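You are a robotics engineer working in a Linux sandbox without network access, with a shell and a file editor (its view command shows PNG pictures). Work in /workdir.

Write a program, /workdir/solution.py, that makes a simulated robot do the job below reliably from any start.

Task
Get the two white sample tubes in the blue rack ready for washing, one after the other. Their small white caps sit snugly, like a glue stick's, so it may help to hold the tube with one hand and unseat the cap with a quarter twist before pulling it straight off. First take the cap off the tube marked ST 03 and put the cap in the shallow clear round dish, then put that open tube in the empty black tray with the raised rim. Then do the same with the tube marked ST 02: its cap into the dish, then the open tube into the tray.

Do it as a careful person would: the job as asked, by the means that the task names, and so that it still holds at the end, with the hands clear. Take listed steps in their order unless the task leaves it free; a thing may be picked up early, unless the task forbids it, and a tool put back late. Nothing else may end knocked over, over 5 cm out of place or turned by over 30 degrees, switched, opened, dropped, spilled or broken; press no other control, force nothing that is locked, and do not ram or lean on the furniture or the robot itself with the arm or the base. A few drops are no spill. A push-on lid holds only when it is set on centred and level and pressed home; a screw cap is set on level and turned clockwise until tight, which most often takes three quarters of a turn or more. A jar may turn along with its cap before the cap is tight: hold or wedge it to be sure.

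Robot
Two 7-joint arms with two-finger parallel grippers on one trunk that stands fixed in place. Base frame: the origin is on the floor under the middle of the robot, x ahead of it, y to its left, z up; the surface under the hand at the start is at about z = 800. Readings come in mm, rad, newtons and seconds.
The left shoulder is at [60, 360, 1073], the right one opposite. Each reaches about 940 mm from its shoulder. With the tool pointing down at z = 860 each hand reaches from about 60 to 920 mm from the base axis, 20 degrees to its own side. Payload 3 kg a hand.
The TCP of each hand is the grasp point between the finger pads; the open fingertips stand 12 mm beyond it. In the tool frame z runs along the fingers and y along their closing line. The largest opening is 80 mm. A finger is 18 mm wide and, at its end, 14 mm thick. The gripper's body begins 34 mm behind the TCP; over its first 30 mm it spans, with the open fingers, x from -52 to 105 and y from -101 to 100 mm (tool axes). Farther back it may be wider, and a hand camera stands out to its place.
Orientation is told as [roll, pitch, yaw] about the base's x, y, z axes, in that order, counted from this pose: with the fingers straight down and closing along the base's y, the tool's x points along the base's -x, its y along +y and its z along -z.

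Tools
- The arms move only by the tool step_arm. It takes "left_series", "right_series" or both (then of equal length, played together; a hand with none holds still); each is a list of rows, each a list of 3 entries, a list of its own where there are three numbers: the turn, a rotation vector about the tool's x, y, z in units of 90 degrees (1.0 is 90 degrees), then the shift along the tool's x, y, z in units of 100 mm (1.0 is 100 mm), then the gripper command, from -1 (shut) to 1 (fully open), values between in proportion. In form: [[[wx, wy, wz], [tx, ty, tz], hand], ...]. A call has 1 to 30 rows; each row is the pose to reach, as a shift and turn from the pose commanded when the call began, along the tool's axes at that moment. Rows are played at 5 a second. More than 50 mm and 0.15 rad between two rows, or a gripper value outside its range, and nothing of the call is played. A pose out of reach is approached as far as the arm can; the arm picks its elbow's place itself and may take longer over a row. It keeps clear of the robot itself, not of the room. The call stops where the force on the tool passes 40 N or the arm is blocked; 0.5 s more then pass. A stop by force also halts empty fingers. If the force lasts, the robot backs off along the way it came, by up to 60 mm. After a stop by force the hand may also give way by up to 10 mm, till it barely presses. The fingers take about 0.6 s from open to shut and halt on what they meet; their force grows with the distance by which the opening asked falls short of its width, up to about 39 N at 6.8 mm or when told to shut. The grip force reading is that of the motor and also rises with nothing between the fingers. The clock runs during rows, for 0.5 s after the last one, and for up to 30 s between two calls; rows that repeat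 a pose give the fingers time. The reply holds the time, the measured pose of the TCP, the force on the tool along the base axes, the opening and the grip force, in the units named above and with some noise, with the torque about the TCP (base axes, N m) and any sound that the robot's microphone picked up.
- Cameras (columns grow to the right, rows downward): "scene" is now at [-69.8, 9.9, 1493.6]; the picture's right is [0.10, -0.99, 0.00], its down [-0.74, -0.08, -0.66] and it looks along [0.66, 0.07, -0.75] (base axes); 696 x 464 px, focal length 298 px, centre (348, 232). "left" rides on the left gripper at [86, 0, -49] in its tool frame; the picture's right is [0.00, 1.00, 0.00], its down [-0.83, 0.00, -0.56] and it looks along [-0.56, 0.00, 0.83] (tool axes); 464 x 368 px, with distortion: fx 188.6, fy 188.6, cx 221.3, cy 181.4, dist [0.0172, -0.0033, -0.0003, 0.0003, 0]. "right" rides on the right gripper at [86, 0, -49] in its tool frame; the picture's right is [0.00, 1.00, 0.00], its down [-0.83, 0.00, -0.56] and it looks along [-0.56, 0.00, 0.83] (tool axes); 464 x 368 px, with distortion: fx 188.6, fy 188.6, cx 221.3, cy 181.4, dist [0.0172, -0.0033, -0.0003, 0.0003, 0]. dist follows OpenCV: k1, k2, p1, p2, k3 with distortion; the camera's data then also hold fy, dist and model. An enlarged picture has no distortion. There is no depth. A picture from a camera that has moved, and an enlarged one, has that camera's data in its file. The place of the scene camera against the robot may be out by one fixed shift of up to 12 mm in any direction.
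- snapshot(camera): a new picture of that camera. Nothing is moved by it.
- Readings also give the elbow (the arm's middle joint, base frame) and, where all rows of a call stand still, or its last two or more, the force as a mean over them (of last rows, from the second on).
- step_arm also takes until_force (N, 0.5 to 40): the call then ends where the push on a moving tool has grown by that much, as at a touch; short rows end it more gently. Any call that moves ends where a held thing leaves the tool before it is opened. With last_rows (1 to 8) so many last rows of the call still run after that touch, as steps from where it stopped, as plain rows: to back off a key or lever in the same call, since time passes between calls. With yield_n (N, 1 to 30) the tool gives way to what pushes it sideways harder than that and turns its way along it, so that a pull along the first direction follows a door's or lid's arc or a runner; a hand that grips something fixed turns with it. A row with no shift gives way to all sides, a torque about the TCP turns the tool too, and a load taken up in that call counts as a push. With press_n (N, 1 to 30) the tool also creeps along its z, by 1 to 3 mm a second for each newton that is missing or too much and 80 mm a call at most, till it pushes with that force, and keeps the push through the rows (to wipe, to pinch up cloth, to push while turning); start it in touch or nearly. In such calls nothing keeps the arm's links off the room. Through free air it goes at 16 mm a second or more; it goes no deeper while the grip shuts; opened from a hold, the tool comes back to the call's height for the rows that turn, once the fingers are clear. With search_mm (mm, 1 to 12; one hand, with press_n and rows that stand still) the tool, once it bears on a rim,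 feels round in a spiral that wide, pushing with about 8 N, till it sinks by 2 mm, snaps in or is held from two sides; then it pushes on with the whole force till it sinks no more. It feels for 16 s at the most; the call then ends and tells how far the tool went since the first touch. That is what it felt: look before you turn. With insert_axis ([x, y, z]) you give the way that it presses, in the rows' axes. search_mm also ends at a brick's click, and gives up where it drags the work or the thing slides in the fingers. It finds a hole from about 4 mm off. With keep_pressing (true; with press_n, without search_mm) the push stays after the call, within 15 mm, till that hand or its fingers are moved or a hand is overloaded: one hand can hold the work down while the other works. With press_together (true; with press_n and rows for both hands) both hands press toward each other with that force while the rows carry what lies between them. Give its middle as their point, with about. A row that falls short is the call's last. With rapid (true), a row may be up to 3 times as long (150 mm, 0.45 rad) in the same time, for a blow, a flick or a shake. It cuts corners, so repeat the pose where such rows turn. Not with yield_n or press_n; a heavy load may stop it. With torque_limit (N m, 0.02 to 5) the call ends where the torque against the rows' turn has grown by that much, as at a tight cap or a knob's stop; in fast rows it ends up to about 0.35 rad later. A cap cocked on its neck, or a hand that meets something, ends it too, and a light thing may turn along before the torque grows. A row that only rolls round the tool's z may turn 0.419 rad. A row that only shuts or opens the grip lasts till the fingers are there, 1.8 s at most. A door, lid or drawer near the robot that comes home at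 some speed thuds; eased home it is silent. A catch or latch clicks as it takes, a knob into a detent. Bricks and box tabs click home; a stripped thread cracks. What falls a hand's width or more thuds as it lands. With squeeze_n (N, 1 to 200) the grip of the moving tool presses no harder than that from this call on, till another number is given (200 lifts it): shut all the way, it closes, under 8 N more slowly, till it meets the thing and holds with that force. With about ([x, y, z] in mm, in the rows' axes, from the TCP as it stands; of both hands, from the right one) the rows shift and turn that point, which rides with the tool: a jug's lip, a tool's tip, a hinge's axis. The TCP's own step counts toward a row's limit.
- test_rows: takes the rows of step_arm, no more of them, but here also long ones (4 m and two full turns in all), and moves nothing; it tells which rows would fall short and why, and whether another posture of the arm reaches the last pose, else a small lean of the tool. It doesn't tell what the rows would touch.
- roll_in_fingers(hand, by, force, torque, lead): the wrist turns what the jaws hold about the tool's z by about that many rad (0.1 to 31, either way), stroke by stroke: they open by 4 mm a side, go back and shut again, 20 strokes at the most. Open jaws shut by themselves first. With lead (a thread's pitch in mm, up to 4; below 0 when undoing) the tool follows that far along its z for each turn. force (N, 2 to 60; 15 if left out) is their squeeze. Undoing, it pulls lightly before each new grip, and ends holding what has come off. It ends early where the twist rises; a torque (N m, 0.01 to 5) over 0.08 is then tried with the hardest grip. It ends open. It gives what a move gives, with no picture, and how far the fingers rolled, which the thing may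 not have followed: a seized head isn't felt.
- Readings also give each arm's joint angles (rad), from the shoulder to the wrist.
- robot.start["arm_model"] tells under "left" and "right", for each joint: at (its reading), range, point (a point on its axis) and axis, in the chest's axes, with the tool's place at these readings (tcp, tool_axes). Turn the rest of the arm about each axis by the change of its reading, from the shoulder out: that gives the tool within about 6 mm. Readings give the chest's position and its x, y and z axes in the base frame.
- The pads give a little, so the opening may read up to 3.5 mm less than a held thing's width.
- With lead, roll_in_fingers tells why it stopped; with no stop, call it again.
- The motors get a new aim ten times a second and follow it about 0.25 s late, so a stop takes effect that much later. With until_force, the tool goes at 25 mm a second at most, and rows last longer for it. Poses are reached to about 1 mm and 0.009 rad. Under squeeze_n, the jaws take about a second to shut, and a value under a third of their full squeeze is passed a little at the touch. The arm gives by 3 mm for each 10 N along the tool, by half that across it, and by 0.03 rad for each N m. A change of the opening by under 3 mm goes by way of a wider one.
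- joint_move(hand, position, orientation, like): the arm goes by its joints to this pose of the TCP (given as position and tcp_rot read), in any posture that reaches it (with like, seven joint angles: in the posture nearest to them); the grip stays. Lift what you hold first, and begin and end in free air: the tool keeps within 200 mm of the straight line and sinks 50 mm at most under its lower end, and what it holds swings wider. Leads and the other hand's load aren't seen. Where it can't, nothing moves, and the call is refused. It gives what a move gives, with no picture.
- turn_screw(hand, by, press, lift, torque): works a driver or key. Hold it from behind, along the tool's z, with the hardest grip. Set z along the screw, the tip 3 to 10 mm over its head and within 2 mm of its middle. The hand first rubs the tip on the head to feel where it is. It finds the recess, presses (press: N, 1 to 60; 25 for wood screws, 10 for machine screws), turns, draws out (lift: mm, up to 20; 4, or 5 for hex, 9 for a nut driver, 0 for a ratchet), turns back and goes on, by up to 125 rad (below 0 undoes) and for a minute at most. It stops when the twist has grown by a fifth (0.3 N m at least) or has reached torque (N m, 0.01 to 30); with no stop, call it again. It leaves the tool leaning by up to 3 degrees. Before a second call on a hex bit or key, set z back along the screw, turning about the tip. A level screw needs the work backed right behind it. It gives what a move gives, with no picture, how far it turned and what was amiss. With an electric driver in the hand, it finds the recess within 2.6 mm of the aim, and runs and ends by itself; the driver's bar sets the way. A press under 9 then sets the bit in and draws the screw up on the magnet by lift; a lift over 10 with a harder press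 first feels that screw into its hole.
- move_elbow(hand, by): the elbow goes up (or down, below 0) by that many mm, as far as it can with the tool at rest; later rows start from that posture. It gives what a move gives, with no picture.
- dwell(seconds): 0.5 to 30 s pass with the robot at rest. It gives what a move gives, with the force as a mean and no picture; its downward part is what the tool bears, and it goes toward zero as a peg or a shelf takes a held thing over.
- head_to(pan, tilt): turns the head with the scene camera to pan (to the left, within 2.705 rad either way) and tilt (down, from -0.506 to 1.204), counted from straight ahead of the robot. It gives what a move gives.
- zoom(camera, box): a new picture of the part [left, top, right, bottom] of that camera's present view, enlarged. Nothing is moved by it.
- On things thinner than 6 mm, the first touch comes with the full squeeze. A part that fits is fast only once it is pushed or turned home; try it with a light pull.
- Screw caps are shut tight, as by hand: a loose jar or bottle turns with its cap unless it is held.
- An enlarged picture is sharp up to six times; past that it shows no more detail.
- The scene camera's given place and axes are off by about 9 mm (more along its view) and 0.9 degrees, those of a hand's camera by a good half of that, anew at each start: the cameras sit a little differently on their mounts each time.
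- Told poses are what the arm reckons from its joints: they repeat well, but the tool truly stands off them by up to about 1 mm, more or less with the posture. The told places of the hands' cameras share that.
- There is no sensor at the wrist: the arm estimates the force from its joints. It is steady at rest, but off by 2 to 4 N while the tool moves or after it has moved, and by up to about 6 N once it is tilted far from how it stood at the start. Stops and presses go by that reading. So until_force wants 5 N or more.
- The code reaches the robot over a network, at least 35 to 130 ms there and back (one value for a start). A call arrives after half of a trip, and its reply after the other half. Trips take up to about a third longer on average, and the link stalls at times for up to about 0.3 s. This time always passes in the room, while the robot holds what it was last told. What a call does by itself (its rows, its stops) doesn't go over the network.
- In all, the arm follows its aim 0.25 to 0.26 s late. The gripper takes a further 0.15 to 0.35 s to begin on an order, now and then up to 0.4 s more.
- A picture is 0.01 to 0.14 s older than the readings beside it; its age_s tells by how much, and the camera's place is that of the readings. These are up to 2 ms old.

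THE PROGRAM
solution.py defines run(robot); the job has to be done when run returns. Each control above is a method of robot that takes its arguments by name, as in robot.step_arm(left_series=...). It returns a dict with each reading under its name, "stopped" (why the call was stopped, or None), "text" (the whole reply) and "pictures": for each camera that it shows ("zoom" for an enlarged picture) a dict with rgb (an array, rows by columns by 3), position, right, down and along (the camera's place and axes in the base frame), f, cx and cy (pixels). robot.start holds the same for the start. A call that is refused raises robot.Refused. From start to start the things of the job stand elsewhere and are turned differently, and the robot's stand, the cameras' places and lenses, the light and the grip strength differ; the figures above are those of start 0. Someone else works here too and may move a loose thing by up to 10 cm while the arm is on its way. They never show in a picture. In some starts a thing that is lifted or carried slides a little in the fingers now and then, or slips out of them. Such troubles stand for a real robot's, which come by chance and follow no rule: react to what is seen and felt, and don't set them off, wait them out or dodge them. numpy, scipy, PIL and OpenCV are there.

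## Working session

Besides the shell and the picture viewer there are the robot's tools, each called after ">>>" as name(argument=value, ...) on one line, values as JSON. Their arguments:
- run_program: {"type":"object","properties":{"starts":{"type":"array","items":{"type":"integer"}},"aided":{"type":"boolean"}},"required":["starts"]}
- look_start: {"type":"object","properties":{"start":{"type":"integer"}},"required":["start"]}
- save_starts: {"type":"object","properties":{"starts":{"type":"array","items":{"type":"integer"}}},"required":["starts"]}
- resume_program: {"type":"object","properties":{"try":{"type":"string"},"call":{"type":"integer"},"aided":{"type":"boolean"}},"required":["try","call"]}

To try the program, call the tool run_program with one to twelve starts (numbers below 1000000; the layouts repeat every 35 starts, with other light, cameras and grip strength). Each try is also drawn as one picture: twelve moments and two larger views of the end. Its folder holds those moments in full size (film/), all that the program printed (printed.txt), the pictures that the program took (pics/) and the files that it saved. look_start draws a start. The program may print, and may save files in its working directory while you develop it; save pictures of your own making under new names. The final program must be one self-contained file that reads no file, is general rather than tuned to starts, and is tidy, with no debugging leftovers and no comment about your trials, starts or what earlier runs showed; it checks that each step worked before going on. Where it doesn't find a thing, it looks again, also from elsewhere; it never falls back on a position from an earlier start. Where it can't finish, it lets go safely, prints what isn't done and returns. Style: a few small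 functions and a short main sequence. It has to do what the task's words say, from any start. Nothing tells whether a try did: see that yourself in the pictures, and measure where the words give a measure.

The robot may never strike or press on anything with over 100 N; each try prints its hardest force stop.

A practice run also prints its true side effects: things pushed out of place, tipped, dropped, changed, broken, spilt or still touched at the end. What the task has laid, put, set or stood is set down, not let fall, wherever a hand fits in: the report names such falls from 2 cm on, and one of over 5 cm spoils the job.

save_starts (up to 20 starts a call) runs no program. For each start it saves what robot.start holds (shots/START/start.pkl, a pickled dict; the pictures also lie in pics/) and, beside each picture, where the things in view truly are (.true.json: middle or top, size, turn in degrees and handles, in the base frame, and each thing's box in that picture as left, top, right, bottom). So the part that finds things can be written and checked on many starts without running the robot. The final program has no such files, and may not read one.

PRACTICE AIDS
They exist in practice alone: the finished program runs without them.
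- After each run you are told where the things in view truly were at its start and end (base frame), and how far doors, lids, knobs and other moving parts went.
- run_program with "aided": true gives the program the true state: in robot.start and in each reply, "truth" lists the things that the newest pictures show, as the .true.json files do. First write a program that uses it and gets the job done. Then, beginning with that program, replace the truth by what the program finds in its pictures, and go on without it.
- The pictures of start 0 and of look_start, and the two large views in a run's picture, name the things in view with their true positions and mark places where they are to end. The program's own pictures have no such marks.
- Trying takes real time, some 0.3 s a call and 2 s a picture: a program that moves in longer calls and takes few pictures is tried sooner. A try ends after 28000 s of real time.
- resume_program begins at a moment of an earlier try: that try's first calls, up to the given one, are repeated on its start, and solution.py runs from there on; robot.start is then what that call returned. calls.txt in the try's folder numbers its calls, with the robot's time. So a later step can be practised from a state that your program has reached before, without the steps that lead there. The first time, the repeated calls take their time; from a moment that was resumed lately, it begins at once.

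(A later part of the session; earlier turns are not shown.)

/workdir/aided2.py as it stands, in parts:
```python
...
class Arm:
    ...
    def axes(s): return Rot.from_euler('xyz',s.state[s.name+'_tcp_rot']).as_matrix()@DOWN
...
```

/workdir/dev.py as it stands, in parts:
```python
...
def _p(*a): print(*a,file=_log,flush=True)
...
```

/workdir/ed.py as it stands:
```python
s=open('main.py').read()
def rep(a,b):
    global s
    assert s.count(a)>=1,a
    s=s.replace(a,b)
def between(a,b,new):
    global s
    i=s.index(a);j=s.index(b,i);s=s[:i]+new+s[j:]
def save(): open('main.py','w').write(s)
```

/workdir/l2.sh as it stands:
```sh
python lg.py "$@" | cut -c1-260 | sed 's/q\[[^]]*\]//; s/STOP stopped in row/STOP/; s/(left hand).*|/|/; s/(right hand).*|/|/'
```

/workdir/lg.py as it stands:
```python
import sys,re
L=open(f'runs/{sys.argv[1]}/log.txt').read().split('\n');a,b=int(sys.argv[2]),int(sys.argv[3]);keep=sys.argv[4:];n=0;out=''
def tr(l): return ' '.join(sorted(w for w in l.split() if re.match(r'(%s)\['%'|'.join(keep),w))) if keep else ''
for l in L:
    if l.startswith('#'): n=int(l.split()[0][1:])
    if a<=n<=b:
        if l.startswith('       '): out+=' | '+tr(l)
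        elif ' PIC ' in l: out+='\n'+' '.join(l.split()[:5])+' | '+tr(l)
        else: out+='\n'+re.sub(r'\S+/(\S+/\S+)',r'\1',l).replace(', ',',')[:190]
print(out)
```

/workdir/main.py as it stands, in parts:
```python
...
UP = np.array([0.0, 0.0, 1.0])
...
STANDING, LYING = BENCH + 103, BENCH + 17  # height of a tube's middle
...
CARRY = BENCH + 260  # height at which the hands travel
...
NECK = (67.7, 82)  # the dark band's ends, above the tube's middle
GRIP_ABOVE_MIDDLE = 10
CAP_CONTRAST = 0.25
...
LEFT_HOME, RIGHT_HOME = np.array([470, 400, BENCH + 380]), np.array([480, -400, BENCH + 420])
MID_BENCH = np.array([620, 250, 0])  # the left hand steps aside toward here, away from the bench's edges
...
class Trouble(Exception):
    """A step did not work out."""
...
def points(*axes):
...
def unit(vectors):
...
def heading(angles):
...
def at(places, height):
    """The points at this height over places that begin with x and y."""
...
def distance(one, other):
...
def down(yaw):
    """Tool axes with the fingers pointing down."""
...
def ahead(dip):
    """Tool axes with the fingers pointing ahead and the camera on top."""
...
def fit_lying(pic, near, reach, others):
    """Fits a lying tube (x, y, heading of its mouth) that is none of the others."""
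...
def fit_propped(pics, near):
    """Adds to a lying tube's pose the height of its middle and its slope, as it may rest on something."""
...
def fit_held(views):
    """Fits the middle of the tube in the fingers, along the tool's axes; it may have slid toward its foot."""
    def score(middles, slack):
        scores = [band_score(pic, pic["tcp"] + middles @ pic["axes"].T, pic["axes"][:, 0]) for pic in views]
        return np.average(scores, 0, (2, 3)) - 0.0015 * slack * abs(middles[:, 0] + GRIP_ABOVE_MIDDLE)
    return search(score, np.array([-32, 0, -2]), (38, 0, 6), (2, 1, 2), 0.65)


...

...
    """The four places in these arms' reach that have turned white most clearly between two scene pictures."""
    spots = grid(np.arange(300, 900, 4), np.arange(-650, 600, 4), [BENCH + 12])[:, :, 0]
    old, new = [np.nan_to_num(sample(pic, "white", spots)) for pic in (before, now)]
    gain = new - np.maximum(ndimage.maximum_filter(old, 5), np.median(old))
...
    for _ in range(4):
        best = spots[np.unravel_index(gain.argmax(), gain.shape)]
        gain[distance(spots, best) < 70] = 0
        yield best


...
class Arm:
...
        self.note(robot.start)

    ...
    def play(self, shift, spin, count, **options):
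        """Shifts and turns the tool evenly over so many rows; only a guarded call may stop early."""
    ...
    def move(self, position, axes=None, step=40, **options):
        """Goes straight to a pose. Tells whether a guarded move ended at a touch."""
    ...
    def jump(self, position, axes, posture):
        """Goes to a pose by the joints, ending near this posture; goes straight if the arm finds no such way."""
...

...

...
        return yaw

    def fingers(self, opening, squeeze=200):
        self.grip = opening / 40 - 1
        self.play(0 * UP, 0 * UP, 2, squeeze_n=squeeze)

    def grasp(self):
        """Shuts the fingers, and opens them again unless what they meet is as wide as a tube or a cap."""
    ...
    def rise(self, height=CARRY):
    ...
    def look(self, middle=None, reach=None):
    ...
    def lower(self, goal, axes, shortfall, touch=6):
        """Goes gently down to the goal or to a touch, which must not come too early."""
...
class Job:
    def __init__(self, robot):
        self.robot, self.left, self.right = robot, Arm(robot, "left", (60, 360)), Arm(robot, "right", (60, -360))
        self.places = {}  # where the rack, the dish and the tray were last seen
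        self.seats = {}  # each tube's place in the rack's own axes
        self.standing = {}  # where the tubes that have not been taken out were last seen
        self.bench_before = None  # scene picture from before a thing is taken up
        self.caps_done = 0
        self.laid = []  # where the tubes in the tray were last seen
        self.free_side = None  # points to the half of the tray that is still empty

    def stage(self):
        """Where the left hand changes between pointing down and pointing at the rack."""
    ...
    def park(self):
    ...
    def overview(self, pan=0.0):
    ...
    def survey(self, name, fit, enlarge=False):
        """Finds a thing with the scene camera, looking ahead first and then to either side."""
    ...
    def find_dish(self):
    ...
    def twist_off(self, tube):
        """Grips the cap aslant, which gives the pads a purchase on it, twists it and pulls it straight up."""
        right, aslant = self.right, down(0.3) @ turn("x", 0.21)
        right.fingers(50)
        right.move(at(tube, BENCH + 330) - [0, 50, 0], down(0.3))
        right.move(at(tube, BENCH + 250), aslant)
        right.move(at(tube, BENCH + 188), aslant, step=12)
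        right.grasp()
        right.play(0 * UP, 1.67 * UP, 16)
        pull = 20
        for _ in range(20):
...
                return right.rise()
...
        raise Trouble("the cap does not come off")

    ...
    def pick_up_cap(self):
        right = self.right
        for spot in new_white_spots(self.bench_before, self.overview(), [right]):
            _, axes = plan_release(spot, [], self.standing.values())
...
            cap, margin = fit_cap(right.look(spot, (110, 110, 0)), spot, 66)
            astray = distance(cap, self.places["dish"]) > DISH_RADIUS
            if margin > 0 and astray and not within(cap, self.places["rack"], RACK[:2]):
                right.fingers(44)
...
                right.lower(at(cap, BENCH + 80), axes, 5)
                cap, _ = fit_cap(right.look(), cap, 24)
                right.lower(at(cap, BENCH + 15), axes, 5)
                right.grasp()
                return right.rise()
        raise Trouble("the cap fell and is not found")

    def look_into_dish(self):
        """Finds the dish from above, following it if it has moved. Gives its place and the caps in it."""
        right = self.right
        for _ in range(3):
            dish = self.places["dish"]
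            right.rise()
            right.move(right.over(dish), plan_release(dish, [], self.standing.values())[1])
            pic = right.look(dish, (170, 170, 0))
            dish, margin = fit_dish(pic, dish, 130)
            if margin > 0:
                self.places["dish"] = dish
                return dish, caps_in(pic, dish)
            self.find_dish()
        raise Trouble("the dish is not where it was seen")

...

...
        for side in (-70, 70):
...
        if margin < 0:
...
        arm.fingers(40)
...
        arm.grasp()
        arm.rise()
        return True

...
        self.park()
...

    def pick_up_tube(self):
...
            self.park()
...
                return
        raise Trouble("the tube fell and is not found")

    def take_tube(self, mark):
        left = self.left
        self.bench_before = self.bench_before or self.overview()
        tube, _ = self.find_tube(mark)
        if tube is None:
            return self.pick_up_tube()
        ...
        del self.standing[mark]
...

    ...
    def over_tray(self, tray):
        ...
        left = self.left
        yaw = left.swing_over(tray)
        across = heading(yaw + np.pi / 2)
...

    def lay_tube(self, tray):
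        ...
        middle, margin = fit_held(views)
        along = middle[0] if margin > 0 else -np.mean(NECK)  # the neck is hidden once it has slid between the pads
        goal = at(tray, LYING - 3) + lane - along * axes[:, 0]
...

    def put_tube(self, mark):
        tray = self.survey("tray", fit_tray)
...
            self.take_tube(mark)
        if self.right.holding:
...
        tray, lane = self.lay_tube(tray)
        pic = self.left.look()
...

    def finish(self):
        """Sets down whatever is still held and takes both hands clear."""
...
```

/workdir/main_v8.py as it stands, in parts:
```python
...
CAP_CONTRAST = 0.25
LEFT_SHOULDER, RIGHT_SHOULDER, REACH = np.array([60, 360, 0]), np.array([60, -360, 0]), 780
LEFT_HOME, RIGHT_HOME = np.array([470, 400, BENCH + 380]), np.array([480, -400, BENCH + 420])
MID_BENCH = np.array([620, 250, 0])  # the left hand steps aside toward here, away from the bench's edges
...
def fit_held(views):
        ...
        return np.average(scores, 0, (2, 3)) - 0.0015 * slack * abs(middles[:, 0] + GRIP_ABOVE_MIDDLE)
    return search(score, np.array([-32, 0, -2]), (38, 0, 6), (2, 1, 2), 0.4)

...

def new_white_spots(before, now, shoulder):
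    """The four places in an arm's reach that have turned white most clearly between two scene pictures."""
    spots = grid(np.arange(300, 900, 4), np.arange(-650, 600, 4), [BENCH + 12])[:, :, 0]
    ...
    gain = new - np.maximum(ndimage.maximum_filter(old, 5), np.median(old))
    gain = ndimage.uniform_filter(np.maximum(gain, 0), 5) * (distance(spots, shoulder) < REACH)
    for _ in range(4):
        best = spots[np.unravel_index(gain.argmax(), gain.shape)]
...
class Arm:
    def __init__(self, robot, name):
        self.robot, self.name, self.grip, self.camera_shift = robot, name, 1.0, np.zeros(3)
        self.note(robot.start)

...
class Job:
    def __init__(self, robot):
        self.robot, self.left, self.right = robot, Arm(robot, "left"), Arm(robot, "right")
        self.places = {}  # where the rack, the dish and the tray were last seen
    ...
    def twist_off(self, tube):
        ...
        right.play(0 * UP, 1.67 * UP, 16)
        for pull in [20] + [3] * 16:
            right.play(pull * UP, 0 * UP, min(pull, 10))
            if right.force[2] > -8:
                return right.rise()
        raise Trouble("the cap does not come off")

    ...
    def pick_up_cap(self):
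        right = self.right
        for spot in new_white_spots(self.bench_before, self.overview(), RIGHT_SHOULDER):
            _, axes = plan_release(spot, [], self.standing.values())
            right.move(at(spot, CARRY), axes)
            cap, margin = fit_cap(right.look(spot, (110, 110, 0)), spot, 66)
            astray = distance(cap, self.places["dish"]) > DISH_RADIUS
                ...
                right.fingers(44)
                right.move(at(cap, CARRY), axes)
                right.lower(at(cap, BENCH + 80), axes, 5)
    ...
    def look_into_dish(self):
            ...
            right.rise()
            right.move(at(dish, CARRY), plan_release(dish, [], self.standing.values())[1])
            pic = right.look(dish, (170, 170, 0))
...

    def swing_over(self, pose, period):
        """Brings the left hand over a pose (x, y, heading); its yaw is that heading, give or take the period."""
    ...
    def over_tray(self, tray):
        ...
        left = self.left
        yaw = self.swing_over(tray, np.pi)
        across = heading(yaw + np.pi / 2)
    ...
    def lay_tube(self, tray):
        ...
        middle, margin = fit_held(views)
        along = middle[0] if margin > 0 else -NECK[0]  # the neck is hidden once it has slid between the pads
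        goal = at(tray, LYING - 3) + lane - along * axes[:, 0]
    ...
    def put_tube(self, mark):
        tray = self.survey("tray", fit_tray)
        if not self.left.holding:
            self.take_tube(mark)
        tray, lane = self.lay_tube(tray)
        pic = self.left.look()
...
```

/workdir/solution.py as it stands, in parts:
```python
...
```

```bash
cd /workdir && cmp main.py main_v8.py && cat > e.py <<'E'
from ed import *
rep('''LEFT_SHOULDER, RIGHT_SHOULDER, REACH = np.array([60, 360, 0]), np.array([60, -360, 0]), 780
''','''REACH, EASY_REACH = 765, 700  # from the shoulder, with the fingers pointing down
''')
rep('''def new_white_spots(before, now, shoulder):
    """The four places in an arm's reach that''','''def new_white_spots(before, now, arms):
    """The four places in these arms' reach that''')
rep('''    gain = ndimage.uniform_filter(np.maximum(gain, 0), 5) * (distance(spots, shoulder) < REACH)
''','''    in_reach = np.min([distance(spots, arm.shoulder) for arm in arms], 0) < REACH + 50
    gain = ndimage.uniform_filter(np.maximum(gain, 0), 5) * in_reach
''')
rep('''    def __init__(self, robot, name):
        self.robot, self.name, self.grip, self.camera_shift = robot, name, 1.0, np.zeros(3)
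''','''    def __init__(self, robot, name, shoulder):
        self.robot, self.name, self.shoulder = robot, name, at(shoulder, 0)
        self.grip, self.camera_shift = 1.0, np.zeros(3)
''')
rep('''Arm(robot, "left"), Arm(robot, "right")''','''Arm(robot, "left", (60, 360)), Arm(robot, "right", (60, -360))''')
rep('''    def fingers(self, opening''','''    def over(self, place):
        """The point at travelling height over a place, or the nearest one in reach."""
        return at(self.shoulder + (place - self.shoulder) * min(1, REACH / distance(place, self.shoulder)), CARRY)

    def swing_over(self, pose, period=np.pi):
        """Goes over a pose (x, y, heading). The hand's yaw is that heading, give or take the period."""
        bearing = np.arctan2(pose[1] - self.shoulder[1], pose[0] - self.shoulder[0])
        mirror, least = (-1, bearing - 3.3) if self.name == "left" else (1, bearing - np.pi / 2)
        yaw = least + (pose[2] - least) % period
        posture = [mirror * bearing, -0.1, 0, 2.2, 0, 1, mirror * (bearing - yaw)]
        self.jump(self.over(pose - 25 * heading(yaw)), down(yaw), posture)
        return yaw

    def fingers(self, opening''')
between('    def swing_over(self, pose, period):','    def take_tube','''    def lift_lying(self, arm, spot):
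        """Picks up a tube that lies near this spot. Tells whether there is one."""
        arm.swing_over(at(spot, -1.5))
        tube, margin = fit_lying(arm.look(), spot, 90, self.laid)
        if margin < -0.1:
            return False
        yaw, views = arm.swing_over(tube + np.pi * UP, 2 * np.pi if arm is self.left else np.pi), []
        for side in (-70, 70):
            arm.move(arm.over(tube + side * heading(yaw + np.pi / 2)))
            views.append(arm.look(at(tube, LYING), (110, 110, 30)))
        tube, margin = fit_propped(views, tube)
        if margin < 0:
            return False
        axis, tool_x = unit(heading(tube[2]) + tube[4] * UP), arm.axes[:, 0]
        grip = at(tube, tube[3]) + GRIP_ABOVE_MIDDLE * axis
        arm.fingers(40)
        arm.move(arm.over(grip))
        arm.lower(grip, Rotation.from_rotvec(np.cross(tool_x, axis) / (tool_x @ axis)).as_matrix() @ arm.axes, 8)
        arm.grasp()
        arm.rise()
        return True

    def pass_to_left(self):
        """The right hand lays its tube down before the rack, where there is most room."""
        right, spots = self.right, at(self.stage(), 0) + points([0], np.arange(-120, 130, 20), [0])
        room = np.minimum(distance(spots, self.places["tray"]) - 90, distance(spots, self.places["dish"]))
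        right.swing_over(spots[room.argmax()])
        right.lower(at(right.position, LYING - 3), right.axes, 30, touch=12)
        right.fingers(32)
        right.rise()

    def pick_up_tube(self):
        arms = self.left, self.right
        for spot in new_white_spots(self.bench_before, self.overview(), arms):
            self.park()
            if self.lift_lying(min(arms, key=lambda arm: max(distance(spot, arm.shoulder), EASY_REACH)), spot):
                return
        raise Trouble("the tube fell and is not found")

''')
rep('self.overview(), RIGHT_SHOULDER)','self.overview(), [right])')
rep('''            right.move(at(spot, CARRY), axes)
            cap, margin''','''            right.move(right.over(spot), axes)
            cap, margin''')
rep('right.move(at(cap, CARRY), axes)','right.move(right.over(cap), axes)')
rep('right.move(at(dish, CARRY), plan','right.move(right.over(dish), plan')
rep('right.move(at(spot, CARRY), axes)','right.move(right.over(spot), axes)')
rep('self.swing_over(tray, np.pi)','left.swing_over(tray)')
rep('''        if not self.left.holding:
            self.take_tube(mark)
        tray, lane''','''        if not self.left.holding and not self.right.holding:
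            self.take_tube(mark)
        if self.right.holding:
            self.pass_to_left()
        tray, lane''')
rep('''        right.fingers(32)
        right.rise()

    def pick_up_tube''','''        right.fingers(32)
        self.park()
        if not self.lift_lying(self.left, spots[room.argmax()]):
            raise Trouble("the tube is not where it was laid")

    def pick_up_tube''')
rep('''"""The right hand lays its tube down before the rack, where there is most room."""''','''"""The right hand lays its tube down before the rack, where there is most room, and the left takes it."""''')
rep('''(2, 1, 2), 0.4)''','''(2, 1, 2), 0.65)''')
rep('''else -NECK[0]  # the neck''','''else -np.mean(NECK)  # the neck''')
rep('''        for pull in [20] + [3] * 16:
            right.play(pull * UP, 0 * UP, min(pull, 10))
            if right.force[2] > -8:
                return right.rise()
''','''        pull = 20
        for _ in range(20):
            backed_off = right.play(pull * UP, 0 * UP, min(pull, 10), until_force=40)["stopped"]
            if not backed_off and right.force[2] > -8:
                return right.rise()
            pull = 15 if backed_off else 3
''')
save()
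E
python e.py; grep -n "SHOULDER" main.py; cat > exp.py <<'E'

_T={}
def new_white_spots(a,b,c): yield _T['tube']+[20,10,0]
def run(robot):
    job=Job(robot);job.left.camera_shift=np.array(CL);job.right.camera_shift=np.array(CR);job.survey('rack',fit_rack);job.find_dish();job.survey('tray',fit_tray)
    job.laid=[np.array([413,268,.12])];job.free_side=np.array([0,-1.,0])
    _T['tube']=np.array([558.,-213,812])
    job.pick_up_tube()
    job.put_tube('ST 02');job.finish()
E
grep CAL runs/043_start117/log.txt | tr -d '[]' | awk '{print ($2=="left"?"CL":"CR") "=[" $3 "," $4 "," $5 "]"}' >> exp.py; tail -2 exp.py; cat main.py exp.py dev.py > solution.py
```

```text
CL=[0.,-3.125,4.875]
CR=[0.625,-2.25,2.5]
```

>>> resume_program(try="043_start117", call=267, aided=true)

```text
start 117: the program ran to its end; ended at 468 s after 77 calls; force stops 0; side effects: none; picture: runs/044_start117/film.png
truly, at the start (base frame, mm): sample tube middle [634.0, -164.0, 903.0], turned -105.0 degrees; petri dish middle [507.0, -497.0, 807.0], turned -37.0 degrees; black tube tray top [418.0, 238.0, 802.0], turned 97.0 degrees; sample tube middle [634.0, -98.0, 903.0], turned -80.0 degrees; tube cap middle [634.0, -164.0, 995.0], turned -105.0 degrees; tube cap middle [634.0, -98.0, 995.0], turned -80.0 degrees; crust crumb middle [605.0, 259.0, 804.0], turned -71.0 degrees; crust crumb middle [619.0, 287.0, 804.0], turned -37.0 degrees; crust crumb middle [684.0, 298.0, 804.0], turned 28.0 degrees; black tube tray middle [418.0, 238.0, 812.0], turned 97.0 degrees; crust crumb middle [654.0, 371.0, 804.0], turned 0.0 degrees; crust crumb middle [657.0, 415.0, 804.0], turned -38.0 degrees; blue tube rack middle [630.0, -65.0, 819.0], turned -90.0 degrees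; tester power switch middle [836.0, -303.0, 891.0], turned to -0.0 degrees (shut 0.0, open 18.0); flat pebble middle [829.0, 339.0, 808.0], turned -107.0 degrees
truly, at the end (base frame, mm): sample tube middle [413.0, 268.0, 817.0], turned -81.0 degrees; petri dish middle [507.0, -497.0, 807.0], turned -37.0 degrees; black tube tray top [418.0, 238.0, 802.0], turned 97.0 degrees; sample tube middle [422.0, 202.0, 817.0], turned 107.0 degrees; black tube tray middle [418.0, 238.0, 812.0], turned 97.0 degrees; tube cap middle [496.0, -494.0, 812.0], turned -135.0 degrees; tube cap middle [524.0, -492.0, 812.0], turned -91.0 degrees
truly, parts that move: tester power switch turns from 0 (shut) to 18 (open) degrees: -0 at the start, -0 to -0 on the way, -0 at the end; green test button slides from 0 (shut) to 4 (open) mm: -0 at the start, -0 to -0 on the way, -0 at the end; tester lid turns from 0 (shut) to 100 (open) degrees: -0 at the start, -0 to -0 on the way, -0 at the end; vent valve turns from 0 (shut) to 90 (open) degrees: 0 at the start, 0 to 0 on the way, 0 at the end; bench scale tare button slides from 0 (shut) to 2 (open) mm: -0 at the start, -0 to -0 on the way, -0 at the end
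```

```bash
cd /workdir && sh l2.sh 044_start117 20 90 tube | grep -v "survey\|overview" | sed 's/tube\[41[^ ]*//' | cut -c1-170 | tail -60
```

```text
#25 353.2 right swing_over/jump joint_move [579.9,-228.5,1059.3] F [0.3,-1.6,-0.6] w 31.0 0.1   |  tube[558,-213,814]/37/93
#26 PIC 12 right pick_up_tube/lift_lying |  tube[558,-213,814]/37/93
   FIT fit_lying [559.0,-213.5,5.08] 0.2
#27 359.0 right swing_over/jump joint_move [550.0,-190.3,1060.0] F [0.7,-0.6,-0.2] w 31.0 0.1   |  tube[558,-213,814]/37/93
#28 360.5 right pick_up_tube/lift_lying  [493.6,-238.7,1059.2] F [-1.4,0.5,-1.6] w 79.7 0.2   |  tube[558,-213,814]/37/93
#29 PIC 13 right pick_up_tube/lift_lying |  tube[558,-213,814]/37/93
#31 362.1 right pick_up_tube/lift_lying  [624.7,-189.4,1061.3] F [-1.1,-0.1,-1.1] w 79.7 0.1   |  tube[558,-213,814]/37/93
#32 PIC 14 right pick_up_tube/lift_lying |  tube[558,-213,814]/37/93
   FIT fit_propped [559.56,-214.62,5.07,817.0,-0.09] 0.14
#34 366.8 right lift_lying/fingers  [624.7,-189.2,1060.3] F [-1.2,-1.0,0.1] w 39.6 0.0   |  tube[558,-213,814]/37/93
#35 367.9 right pick_up_tube/lift_lying  [562.8,-223.8,1060.3] F [1.4,-1.2,-0.3] w 39.6 0.0   |  tube[558,-213,814]/37/93
#36 377.1 right lift_lying/lower  [562.2,-223.8,846.1] F [0.0,-0.4,1.1] w 39.6 0.0   |  tube[558,-213,814]/37/93
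#37 379.9 right lift_lying/lower  [563.1,-224.1,816.1] F [-0.3,1.1,-0.3] w 39.6 0.1   |  tube[558,-213,814]/37/93
#38 381.2 right grasp/fingers  [563.1,-224.2,815.9] F [-0.3,0.7,-0.4] w 17.0 39.0   |  tube[559,-213,815]/33/94
#39 383.2 right lift_lying/rise  [562.0,-224.7,1060.3] F [1.4,0.2,-3.6] w 16.8 39.5   |  tube[558,-213,1059]/30/93
   FIT fit_tray [414.38,245.0,0.12] 0.26
   FIT fit_tray [385.0,280.0,1.72] 0.01
#43 391.0 right swing_over/jump joint_move [442.5,-121.2,1059.8] F [-0.2,-2.3,-1.9] w 16.8 39.2   |  tube[430,-121,1057]/78/85
#44 400.2 right pass_to_left/lower  [443.2,-121.7,844.4] F [-0.7,-0.5,-0.7] w 16.8 39.4   |  tube[431,-122,842]/77/85
#45 403.0 right pass_to_left/lower  [442.4,-120.5,815.6] F [0.8,-0.1,7.0] w 16.8 39.2   |  tube[430,-120,814]/99/94
#46 405.3 right pass_to_left/fingers  [442.4,-120.4,815.7] F [0.5,-0.3,-0.7] w 31.7 0.2   |  tube[430,-120,814]/99/94
#47 407.3 right park/rise  [439.7,-121.0,1057.9] F [1.5,0.5,-2.3] w 31.7 0.1   |  tube[430,-120,814]/99/94
#48 410.4 right pass_to_left/park  [481.0,-399.1,1219.9] F [-1.1,-2.5,-0.8] w 31.7 0.0   |  tube[430,-120,814]/99/94
#49 413.5 left swing_over/jump joint_move [466.5,-95.3,1060.7] F [-1.8,0.8,0.2] w 49.9 0.1   |  tube[430,-120,814]/99/94
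#50 PIC 16 left put_tube/pass_to_left/lift_lying |  tube[430,-120,814]/99/94
   FIT fit_lying [431.5,-120.25,0.02] 0.14
#51 417.9 left swing_over/jump joint_move [457.4,-119.6,1060.7] F [-0.7,1.9,-1.5] w 49.9 0.1   |  tube[430,-120,814]/99/94
#52 419.4 left pass_to_left/lift_lying  [429.6,-49.9,1059.1] F [0.0,0.4,0.5] w 79.9 0.0   |  tube[430,-120,814]/99/94
#53 PIC 17 left put_tube/pass_to_left/lift_lying |  tube[430,-120,814]/99/94
#55 421.0 left pass_to_left/lift_lying  [432.4,-190.8,1061.2] F [-1.2,0.9,-1.6] w 79.9 0.1   |  tube[430,-120,814]/99/94
#56 PIC 18 left put_tube/pass_to_left/lift_lying |  tube[430,-120,814]/99/94
   FIT fit_propped [429.62,-121.19,0.01,814.75,-0.06] 0.25
#58 426.5 left lift_lying/fingers  [432.3,-190.3,1060.6] F [-1.0,-0.2,-1.0] w 39.8 0.0   |  tube[430,-120,814]/99/94
#59 427.5 left pass_to_left/lift_lying  [440.2,-121.1,1059.5] F [-1.1,-0.6,-1.6] w 39.8 0.1   |  tube[430,-120,814]/99/94
#60 436.7 left lift_lying/lower  [439.2,-121.7,844.6] F [0.4,0.9,1.4] w 39.8 0.1   |  tube[430,-120,814]/99/94
#61 439.5 left lift_lying/lower  [439.4,-121.1,813.9] F [-0.5,0.4,1.2] w 39.8 0.0   |  tube[430,-120,814]/99/94
#62 440.9 left grasp/fingers  [439.8,-120.4,813.8] F [0.5,1.2,2.7] w 16.8 39.1   |  tube[430,-120,814]/99/94
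#63 443.7 left lift_lying/rise  [440.4,-121.5,1060.2] F [-0.1,0.6,-2.2] w 16.8 38.7   |  tube[431,-122,1061]/99/94
#64 445.7 left swing_over/jump joint_move [438.8,247.7,1060.4] F [-0.1,-0.2,-2.0] w 16.8 39.1   |  tube[429,247,1060]/97/91
#65 448.0 left lay_tube/over_tray  [458.8,55.2,1079.1] F [-0.1,1.3,-0.9] w 16.8 39.1   |  tube[449,54,1079]/97/91
#66 PIC 19 left lay_tube/over_tray/look_past_tube |  tube[449,54,1079]/97/91
   FIT fit_tray [417.5,235.62,0.14] 0.5
#67 451.4 left lay_tube/over_tray  [441.4,237.4,1060.9] F [-0.3,0.7,-2.1] w 16.8 39.0   |  tube[431,236,1061]/98/90
#68 453.2 left lay_tube/over_tray  [442.5,239.8,920.3] F [-0.3,2.1,-0.4] w 16.8 38.7   |  tube[432,238,920]/98/90
#69 PIC 20 left lay_tube/over_tray/look_past_tube |  tube[433,238,920]/98/90
   FIT fit_tray [417.5,235.0,0.16] 0.2
   FIT fit_tray [416.88,235.0,0.15] 0.34
   FIT fit_held [-10.0,0.0,-1.5] 0.35
#70 454.5 left put_tube/lay_tube  [431.0,203.3,883.3] F [-0.8,1.8,-0.8] w 16.8 39.1   |  tube[421,202,883]/106/94
#71 456.7 left lay_tube/lower  [431.3,203.3,843.4] F [-0.3,0.2,0.4] w 16.8 39.3   |  tube[421,202,844]/105/93
#72 459.3 left lay_tube/lower  [431.8,203.4,816.9] F [-2.8,1.3,7.7] w 16.8 38.9   |  tube[422,202,817]/106/94
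#73 461.1 left lay_tube/fingers  [431.7,203.3,817.0] F [-1.5,0.1,-0.2] w 31.7 0.0   |  tube[422,202,817]/107/94
#74 463.1 left lay_tube/rise  [429.9,205.1,1056.3] F [1.4,1.4,-2.2] w 31.7 0.1   |  tube[422,202,817]/107/94
#75 PIC 21 left put_tube |  tube[422,202,817]/107/94
   FIT fit_tray [418.12,236.25,0.14] 0.5
   FIT fit_lying [422.07,200.05,0.15] 0.29
#76 465.5 left park_left/rise  [429.8,204.8,1059.7] F [-0.7,1.4,-2.3] w 31.7 0.0   |  tube[422,202,817]/107/94
#77 467.7 left park_left/jump joint_move [470.2,399.5,1180.3] F [-1.7,0.0,-0.4] w 31.7 0.1   |  tube[422,202,817]/107/94
END
```

```bash
cd /workdir && cp main.py main_v9.py; cat fault.py; sed -n '/^# ====/,$p' runs/033_start82/solution.py | tail -22
```

```text
_rng=np.random.default_rng()
_od=Job.lower_cap;_cnt={}
def _od2(s):
    n=s.caps_done
    if n not in _cnt and n==1:
        _cnt[n]=1;r=s.right;f=_rng.uniform(.6,1)
        r.move(r.position+f*(at(s.places['dish'],CARRY)-r.position));_p('TROUBLE injected drop',r.position)
        r.fingers(30);r.play(20*UP,0*UP,1);r.fingers(0)
        if not r.holding: raise Trouble('left the tool')
    return _od(s)
Job.lower_cap=_od2
_cal=Arm.calibrate
def _cal2(s,*a): _cal(s,*a);_truth[s.name]=s.camera_shift;_p('   CAL',s.name,s.camera_shift)
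Arm.calibrate=_cal2
def _tinit(s,*a): Exception.__init__(s,*a);_p('TROUBLE',*a)
Trouble.__init__=_tinit
_run=run
def run(robot):
    try: _run(_Proxy(robot));_p('END')
    except Exception: _p('CRASH',_tb.format_exc())
    finally: _pk.dump(_SH,open('shots.pkl','wb'))

_rng=np.random.default_rng()
_od=Job.over_dish;_cnt={}
def _od2(s):
    n=s.caps_done
    if n not in _cnt:
        _cnt[n]=1;r=s.right;f=_rng.uniform(.3,1)
        r.move(r.position+f*(at(s.places['dish'],CARRY)-r.position));_p('TROUBLE injected drop',r.position)
        r.fingers(30);r.play(20*UP,0*UP,1);r.fingers(0)
        if not r.holding: raise Trouble('left the tool')
    return _od(s)
Job.over_dish=_od2
```

```bash
cd /workdir && cp fault.py fault_cap.py; cat > fault.py <<'E'

_rng=np.random.default_rng();_which=int(_rng.integers(2));_cnt={}
_lr=Job.leave_rack
def _lr2(s):
    l=s.left
    if l.holding and len(s.laid)==_which and not _cnt:
        _cnt[0]=1;f=_rng.uniform(.1,1.5);st=s.stage();a=np.r_[st[0]+45,l.position[1:]]
        l.move(l.position+min(f,1)*(a-l.position),step=25)
        if f>1: l.move(a+(f-1)*(st-a),ahead(.5*(f-1)))
        _p('TROUBLE injected drop',_which,round(f,2),l.position)
        l.fingers(21);l.fingers(21);l.fingers(0)
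        if not l.holding: raise Trouble('left the tool')
    return _lr(s)
Job.leave_rack=_lr2
E
cat main.py dev.py fault.py > solution.py
```

```text
(no output)
```

>>> run_program(starts=[122,123,124,125,126,127,128,129], aided=true)

```text
start 122: the program ran to its end; ended at 547 s after 403 calls; force stops 0; side effects: tube was dropped, not set down; picture: runs/045_start122/film.png
truly, at the start (base frame, mm): sample tube middle [634.0, -114.0, 903.0], turned -105.0 degrees; petri dish middle [474.0, 26.0, 807.0], turned -136.0 degrees; black tube tray top [410.0, 315.0, 802.0], turned -68.0 degrees; sample tube middle [634.0, -48.0, 903.0], turned -80.0 degrees; tube cap middle [634.0, -114.0, 995.0], turned -105.0 degrees; tube cap middle [634.0, -48.0, 995.0], turned -80.0 degrees; crust crumb middle [619.0, 337.0, 804.0], turned -37.0 degrees; black tube tray middle [410.0, 315.0, 812.0], turned -68.0 degrees
truly, at the end (base frame, mm): sample tube middle [400.0, 343.0, 817.0], turned -67.0 degrees; petri dish middle [474.0, 26.0, 807.0], turned -136.0 degrees; black tube tray top [410.0, 315.0, 802.0], turned -68.0 degrees; sample tube middle [451.0, -41.0, 814.0], turned -99.0 degrees; black tube tray middle [410.0, 315.0, 812.0], turned -68.0 degrees; crust crumb middle [619.0, 337.0, 804.0], turned -37.0 degrees; crust crumb middle [605.0, 309.0, 804.0], turned -71.0 degrees; crust crumb middle [654.0, 421.0, 804.0], turned 0.0 degrees; crust crumb middle [657.0, 465.0, 804.0], turned -38.0 degrees; crust crumb middle [684.0, 348.0, 804.0], turned 28.0 degrees; grey rock core middle [645.0, -451.0, 809.0], turned -90.0 degrees
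truly, parts that move: tester power switch turns from 0 (shut) to 18 (open) degrees: -0 at the start, -0 to -0 on the way, -0 at the end; green test button slides from 0 (shut) to 4 (open) mm: -0 at the start, -0 to -0 on the way, -0 at the end; tester lid turns from 0 (shut) to 100 (open) degrees: -0 at the start, -0 to -0 on the way, -0 at the end; vent valve turns from 0 (shut) to 90 (open) degrees: 0 at the start, 0 to 0 on the way, 0 at the end
Stopped: the left hand met something on its way down. Not done: put ST 02 in the tray

start 123: the program ran to its end; ended at 333 s after 261 calls; force stops 0; side effects: none; picture: runs/045_start123/film.png
truly, at the start (base frame, mm): sample tube middle [734.0, -114.0, 903.0], turned -105.0 degrees; petri dish middle [471.0, -368.0, 807.0], turned 12.0 degrees; black tube tray top [508.0, 372.0, 802.0], turned -102.0 degrees; sample tube middle [734.0, -48.0, 903.0], turned -80.0 degrees; tube cap middle [734.0, -114.0, 995.0], turned -105.0 degrees; tube cap middle [734.0, -48.0, 995.0], turned -80.0 degrees; black tube tray middle [508.0, 372.0, 812.0], turned -102.0 degrees; grey rock core middle [745.0, -451.0, 809.0], turned -90.0 degrees; brown rock core middle [745.0, -491.0, 809.0], turned -90.0 degrees; white core tray middle [745.0, -490.0, 806.0], turned -90.0 degrees; blue tube rack middle [730.0, -15.0, 819.0], turned -90.0 degrees
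truly, at the end (base frame, mm): sample tube middle [523.0, 405.0, 817.0], turned 79.0 degrees; petri dish middle [472.0, -367.0, 807.0], turned 13.0 degrees; black tube tray top [508.0, 372.0, 802.0], turned -102.0 degrees; sample tube middle [500.0, 342.0, 817.0], turned -101.0 degrees; black tube tray middle [508.0, 372.0, 812.0], turned -102.0 degrees; tube cap middle [463.0, -367.0, 812.0], turned -138.0 degrees; tube cap middle [490.0, -363.0, 812.0], turned -90.0 degrees
truly, parts that move: tester power switch turns from 0 (shut) to 18 (open) degrees: -0 at the start, -0 to -0 on the way, -0 at the end; green test button slides from 0 (shut) to 4 (open) mm: -0 at the start, -0 to -0 on the way, -0 at the end; tester lid turns from 0 (shut) to 100 (open) degrees: -0 at the start, -0 to -0 on the way, -0 at the end; vent valve turns from 0 (shut) to 90 (open) degrees: 0 at the start, 0 to 0 on the way, 0 at the end

start 124: the program ran to its end; ended at 390 s after 286 calls; force stops 0; side effects: tube was dropped, not set down; picture: runs/045_start124/film.png
truly, at the start (base frame, mm): sample tube middle [734.0, -214.0, 903.0], turned -105.0 degrees; petri dish middle [578.0, -338.0, 807.0], turned 16.0 degrees; black tube tray top [536.0, 74.0, 802.0], turned 11.0 degrees; sample tube middle [734.0, -148.0, 903.0], turned -80.0 degrees; tube cap middle [734.0, -214.0, 995.0], turned -105.0 degrees; tube cap middle [734.0, -148.0, 995.0], turned -80.0 degrees; black tube tray middle [536.0, 74.0, 812.0], turned 11.0 degrees
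truly, at the end (base frame, mm): sample tube middle [719.0, -217.0, 933.0], turned -99.0 degrees; petri dish middle [578.0, -338.0, 807.0], turned 16.0 degrees; black tube tray top [536.0, 74.0, 802.0], turned 11.0 degrees; sample tube middle [735.0, -149.0, 903.0], turned -80.0 degrees; tube cap middle [568.0, -336.0, 812.0], turned -135.0 degrees; tube cap middle [735.0, -149.0, 995.0], turned -80.0 degrees
truly, parts that move: tester power switch turns from 0 (shut) to 18 (open) degrees: -0 at the start, -0 to -0 on the way, -0 at the end; green test button slides from 0 (shut) to 4 (open) mm: -0 at the start, -0 to -0 on the way, -0 at the end; tester lid turns from 0 (shut) to 100 (open) degrees: -0 at the start, -0 to -0 on the way, -0 at the end; vent valve turns from 0 (shut) to 90 (open) degrees: 0 at the start, 0 to 0 on the way, 0 at the end; near front castor brake turns from 0 (shut) to 22 (open) degrees: -0 at the start, -0 to -0 on the way, -0 at the end; near front castor fork turns from 0 (shut) to 360 (open) degrees: 0 at the start, 0 to 0 on the way, 0 at the end; near front castor wheel turns from 0 (shut) to 360 (open) degrees: -0 at the start, -0 to -0 on the way, -0 at the end
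Stopped: the tube fell and is not found. Not done: put ST 03 in the tray; take the cap off ST 02; put the cap of ST 02 in the dish; put ST 02 in the tray

start 125: the program ran to its end; ended at 410 s after 302 calls; force stops 0; side effects: none; picture: runs/045_start125/film.png
truly, at the start (base frame, mm): sample tube middle [684.0, -164.0, 903.0], turned -105.0 degrees; petri dish middle [416.0, -423.0, 807.0], turned 41.0 degrees; black tube tray top [477.0, 319.0, 802.0], turned -5.0 degrees; sample tube middle [684.0, -98.0, 903.0], turned -80.0 degrees; tube cap middle [684.0, -164.0, 995.0], turned -105.0 degrees; tube cap middle [684.0, -98.0, 995.0], turned -80.0 degrees; crust crumb middle [669.0, 287.0, 804.0], turned -37.0 degrees; black tube tray middle [477.0, 319.0, 812.0], turned -5.0 degrees; tester power switch middle [886.0, -303.0, 891.0], turned to -0.0 degrees (shut 0.0, open 18.0); crust crumb middle [734.0, 298.0, 804.0], turned 28.0 degrees
truly, at the end (base frame, mm): sample tube middle [444.0, 321.0, 817.0], turned -9.0 degrees; petri dish middle [416.0, -424.0, 807.0], turned 42.0 degrees; black tube tray top [477.0, 319.0, 802.0], turned -5.0 degrees; sample tube middle [509.0, 316.0, 817.0], turned -176.0 degrees; black tube tray middle [477.0, 319.0, 812.0], turned -5.0 degrees; tube cap middle [431.0, -418.0, 812.0], turned -107.0 degrees; tube cap middle [403.0, -421.0, 812.0], turned -45.0 degrees; crust crumb middle [669.0, 287.0, 804.0], turned -37.0 degrees; crust crumb middle [655.0, 259.0, 804.0], turned -71.0 degrees; crust crumb middle [704.0, 371.0, 804.0], turned 0.0 degrees; crust crumb middle [707.0, 415.0, 804.0], turned -38.0 degrees
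truly, parts that move: tester power switch turns from 0 (shut) to 18 (open) degrees: -0 at the start, -0 to -0 on the way, -0 at the end; green test button slides from 0 (shut) to 4 (open) mm: -0 at the start, -0 to -0 on the way, -0 at the end; tester lid turns from 0 (shut) to 100 (open) degrees: -0 at the start, -0 to -0 on the way, -0 at the end

start 126: the program ran to its end; ended at 382 s after 281 calls; force stops 0; side effects: none; picture: runs/045_start126/film.png
truly, at the start (base frame, mm): sample tube middle [684.0, -164.0, 903.0], turned -105.0 degrees; petri dish middle [434.0, -248.0, 807.0], turned -24.0 degrees; black tube tray top [451.0, 35.0, 802.0], turned 21.0 degrees; sample tube middle [684.0, -98.0, 903.0], turned -80.0 degrees; tube cap middle [684.0, -164.0, 995.0], turned -105.0 degrees; tube cap middle [684.0, -98.0, 995.0], turned -80.0 degrees; black tube tray middle [451.0, 35.0, 812.0], turned 21.0 degrees; blue tube rack middle [680.0, -65.0, 819.0], turned -90.0 degrees; crust crumb middle [669.0, 287.0, 804.0], turned -37.0 degrees
truly, at the end (base frame, mm): sample tube middle [421.0, 25.0, 817.0], turned 15.0 degrees; petri dish middle [436.0, -245.0, 807.0], turned -22.0 degrees; black tube tray top [451.0, 35.0, 802.0], turned 21.0 degrees; sample tube middle [483.0, 51.0, 817.0], turned 17.0 degrees; tube cap middle [454.0, -241.0, 812.0], turned -91.0 degrees; tube cap middle [427.0, -241.0, 812.0], turned -134.0 degrees; crust crumb middle [655.0, 259.0, 804.0], turned -71.0 degrees
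truly, parts that move: tester power switch turns from 0 (shut) to 18 (open) degrees: -0 at the start, -0 to -0 on the way, -0 at the end; green test button slides from 0 (shut) to 4 (open) mm: -0 at the start, -0 to -0 on the way, -0 at the end; tester lid turns from 0 (shut) to 100 (open) degrees: -0 at the start, -0 to -0 on the way, -0 at the end; vent valve turns from 0 (shut) to 90 (open) degrees: 0 at the start, 0 to 0 on the way, 0 at the end

start 127: the program ran to its end; ended at 338 s after 262 calls; force stops 0; side effects: none; picture: runs/045_start127/film.png
truly, at the start (base frame, mm): sample tube middle [734.0, -114.0, 903.0], turned -105.0 degrees; petri dish middle [599.0, -318.0, 807.0], turned -19.0 degrees; black tube tray top [523.0, 241.0, 802.0], turned 13.0 degrees; sample tube middle [734.0, -48.0, 903.0], turned -80.0 degrees; tube cap middle [734.0, -114.0, 995.0], turned -105.0 degrees; black tube tray middle [523.0, 241.0, 812.0], turned 13.0 degrees; tube cap middle [734.0, -48.0, 995.0], turned -80.0 degrees; crust crumb middle [719.0, 337.0, 804.0], turned -37.0 degrees
truly, at the end (base frame, mm): sample tube middle [493.0, 231.0, 817.0], turned -168.0 degrees; petri dish middle [598.0, -321.0, 807.0], turned -18.0 degrees; black tube tray top [522.0, 241.0, 802.0], turned 14.0 degrees; sample tube middle [548.0, 241.0, 817.0], turned 13.0 degrees; black tube tray middle [522.0, 241.0, 812.0], turned 14.0 degrees; tube cap middle [586.0, -317.0, 812.0], turned -136.0 degrees; tube cap middle [613.0, -316.0, 812.0], turned -91.0 degrees
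truly, parts that move: tester power switch turns from 0 (shut) to 18 (open) degrees: -0 at the start, -0 to -0 on the way, -0 at the end; green test button slides from 0 (shut) to 4 (open) mm: -0 at the start, -0 to -0 on the way, -0 at the end; tester lid turns from 0 (shut) to 100 (open) degrees: -0 at the start, -0 to -0 on the way, -0 at the end; vent valve turns from 0 (shut) to 90 (open) degrees: 0 at the start, 0 to 0 on the way, 0 at the end

start 128: the program ran to its end; ended at 248 s after 215 calls; force stops 5, the hardest at 68 N; side effects: tube was dropped, not set down; picture: runs/045_start128/film.png
truly, at the start (base frame, mm): sample tube middle [734.0, -164.0, 903.0], turned -105.0 degrees; petri dish middle [478.0, -237.0, 807.0], turned -120.0 degrees; black tube tray top [522.0, 254.0, 802.0], turned -133.0 degrees; sample tube middle [734.0, -98.0, 903.0], turned -80.0 degrees; tube cap middle [734.0, -164.0, 995.0], turned -105.0 degrees; tube cap middle [734.0, -98.0, 995.0], turned -80.0 degrees; black tube tray middle [522.0, 254.0, 812.0], turned -133.0 degrees
truly, at the end (base frame, mm): sample tube middle [557.0, -126.0, 895.0], turned -111.0 degrees; petri dish middle [478.0, -237.0, 807.0], turned -120.0 degrees; black tube tray top [522.0, 254.0, 802.0], turned -133.0 degrees; sample tube middle [737.0, -102.0, 903.0], turned -80.0 degrees; black tube tray middle [522.0, 254.0, 812.0], turned -133.0 degrees; tube cap middle [465.0, -234.0, 812.0], turned -135.0 degrees
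truly, parts that move: tester power switch turns from 0 (shut) to 18 (open) degrees: -0 at the start, -0 to -0 on the way, -0 at the end; green test button slides from 0 (shut) to 4 (open) mm: -0 at the start, -0 to -0 on the way, -0 at the end; tester lid turns from 0 (shut) to 100 (open) degrees: -0 at the start, -0 to -0 on the way, -0 at the end; vent valve turns from 0 (shut) to 90 (open) degrees: 0 at the start, 0 to 0 on the way, 0 at the end
Stopped: stopped in row 5 (left hand): the force on the tool passed its limit at 40 N (the readings are from after the stop); the commanded pose is now the measured one. Not done: put ST 03 in the tray; take the cap off ST 02; put the cap of ST 02 in the dish; put ST 02 in the tray

start 129: the program ran to its end; ended at 391 s after 287 calls; force stops 0; side effects: none; picture: runs/045_start129/film.png
truly, at the start (base frame, mm): sample tube middle [634.0, -164.0, 903.0], turned -105.0 degrees; petri dish middle [385.0, -401.0, 807.0], turned 131.0 degrees; black tube tray top [424.0, 190.0, 802.0], turned -150.0 degrees; sample tube middle [634.0, -98.0, 903.0], turned -80.0 degrees; tube cap middle [634.0, -164.0, 995.0], turned -105.0 degrees; tube cap middle [634.0, -98.0, 995.0], turned -80.0 degrees; black tube tray middle [424.0, 190.0, 812.0], turned -150.0 degrees; crust crumb middle [619.0, 287.0, 804.0], turned -37.0 degrees; crust crumb middle [684.0, 298.0, 804.0], turned 28.0 degrees; blue tube rack middle [630.0, -65.0, 819.0], turned -90.0 degrees
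truly, at the end (base frame, mm): sample tube middle [403.0, 175.0, 817.0], turned 28.0 degrees; petri dish middle [384.0, -400.0, 807.0], turned 130.0 degrees; black tube tray top [424.0, 190.0, 802.0], turned -150.0 degrees; sample tube middle [454.0, 206.0, 817.0], turned -140.0 degrees; tube cap middle [397.0, -392.0, 812.0], turned -101.0 degrees; tube cap middle [370.0, -397.0, 812.0], turned -135.0 degrees; crust crumb middle [654.0, 371.0, 804.0], turned 0.0 degrees; crust crumb middle [619.0, 287.0, 804.0], turned -37.0 degrees; crust crumb middle [657.0, 415.0, 804.0], turned -38.0 degrees; crust crumb middle [605.0, 259.0, 804.0], turned -71.0 degrees; black tube tray middle [424.0, 190.0, 812.0], turned -150.0 degrees; crust crumb middle [684.0, 298.0, 804.0], turned 28.0 degrees; crust crumb middle [664.0, 262.0, 803.0], turned 82.0 degrees
truly, parts that move: tester power switch turns from 0 (shut) to 18 (open) degrees: -0 at the start, -0 to -0 on the way, -0 at the end; green test button slides from 0 (shut) to 4 (open) mm: -0 at the start, -0 to -0 on the way, -0 at the end; tester lid turns from 0 (shut) to 100 (open) degrees: -0 at the start, -0 to -0 on the way, -0 at the end; vent valve turns from 0 (shut) to 90 (open) degrees: 0 at the start, 0 to 0 on the way, 0 at the end
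```

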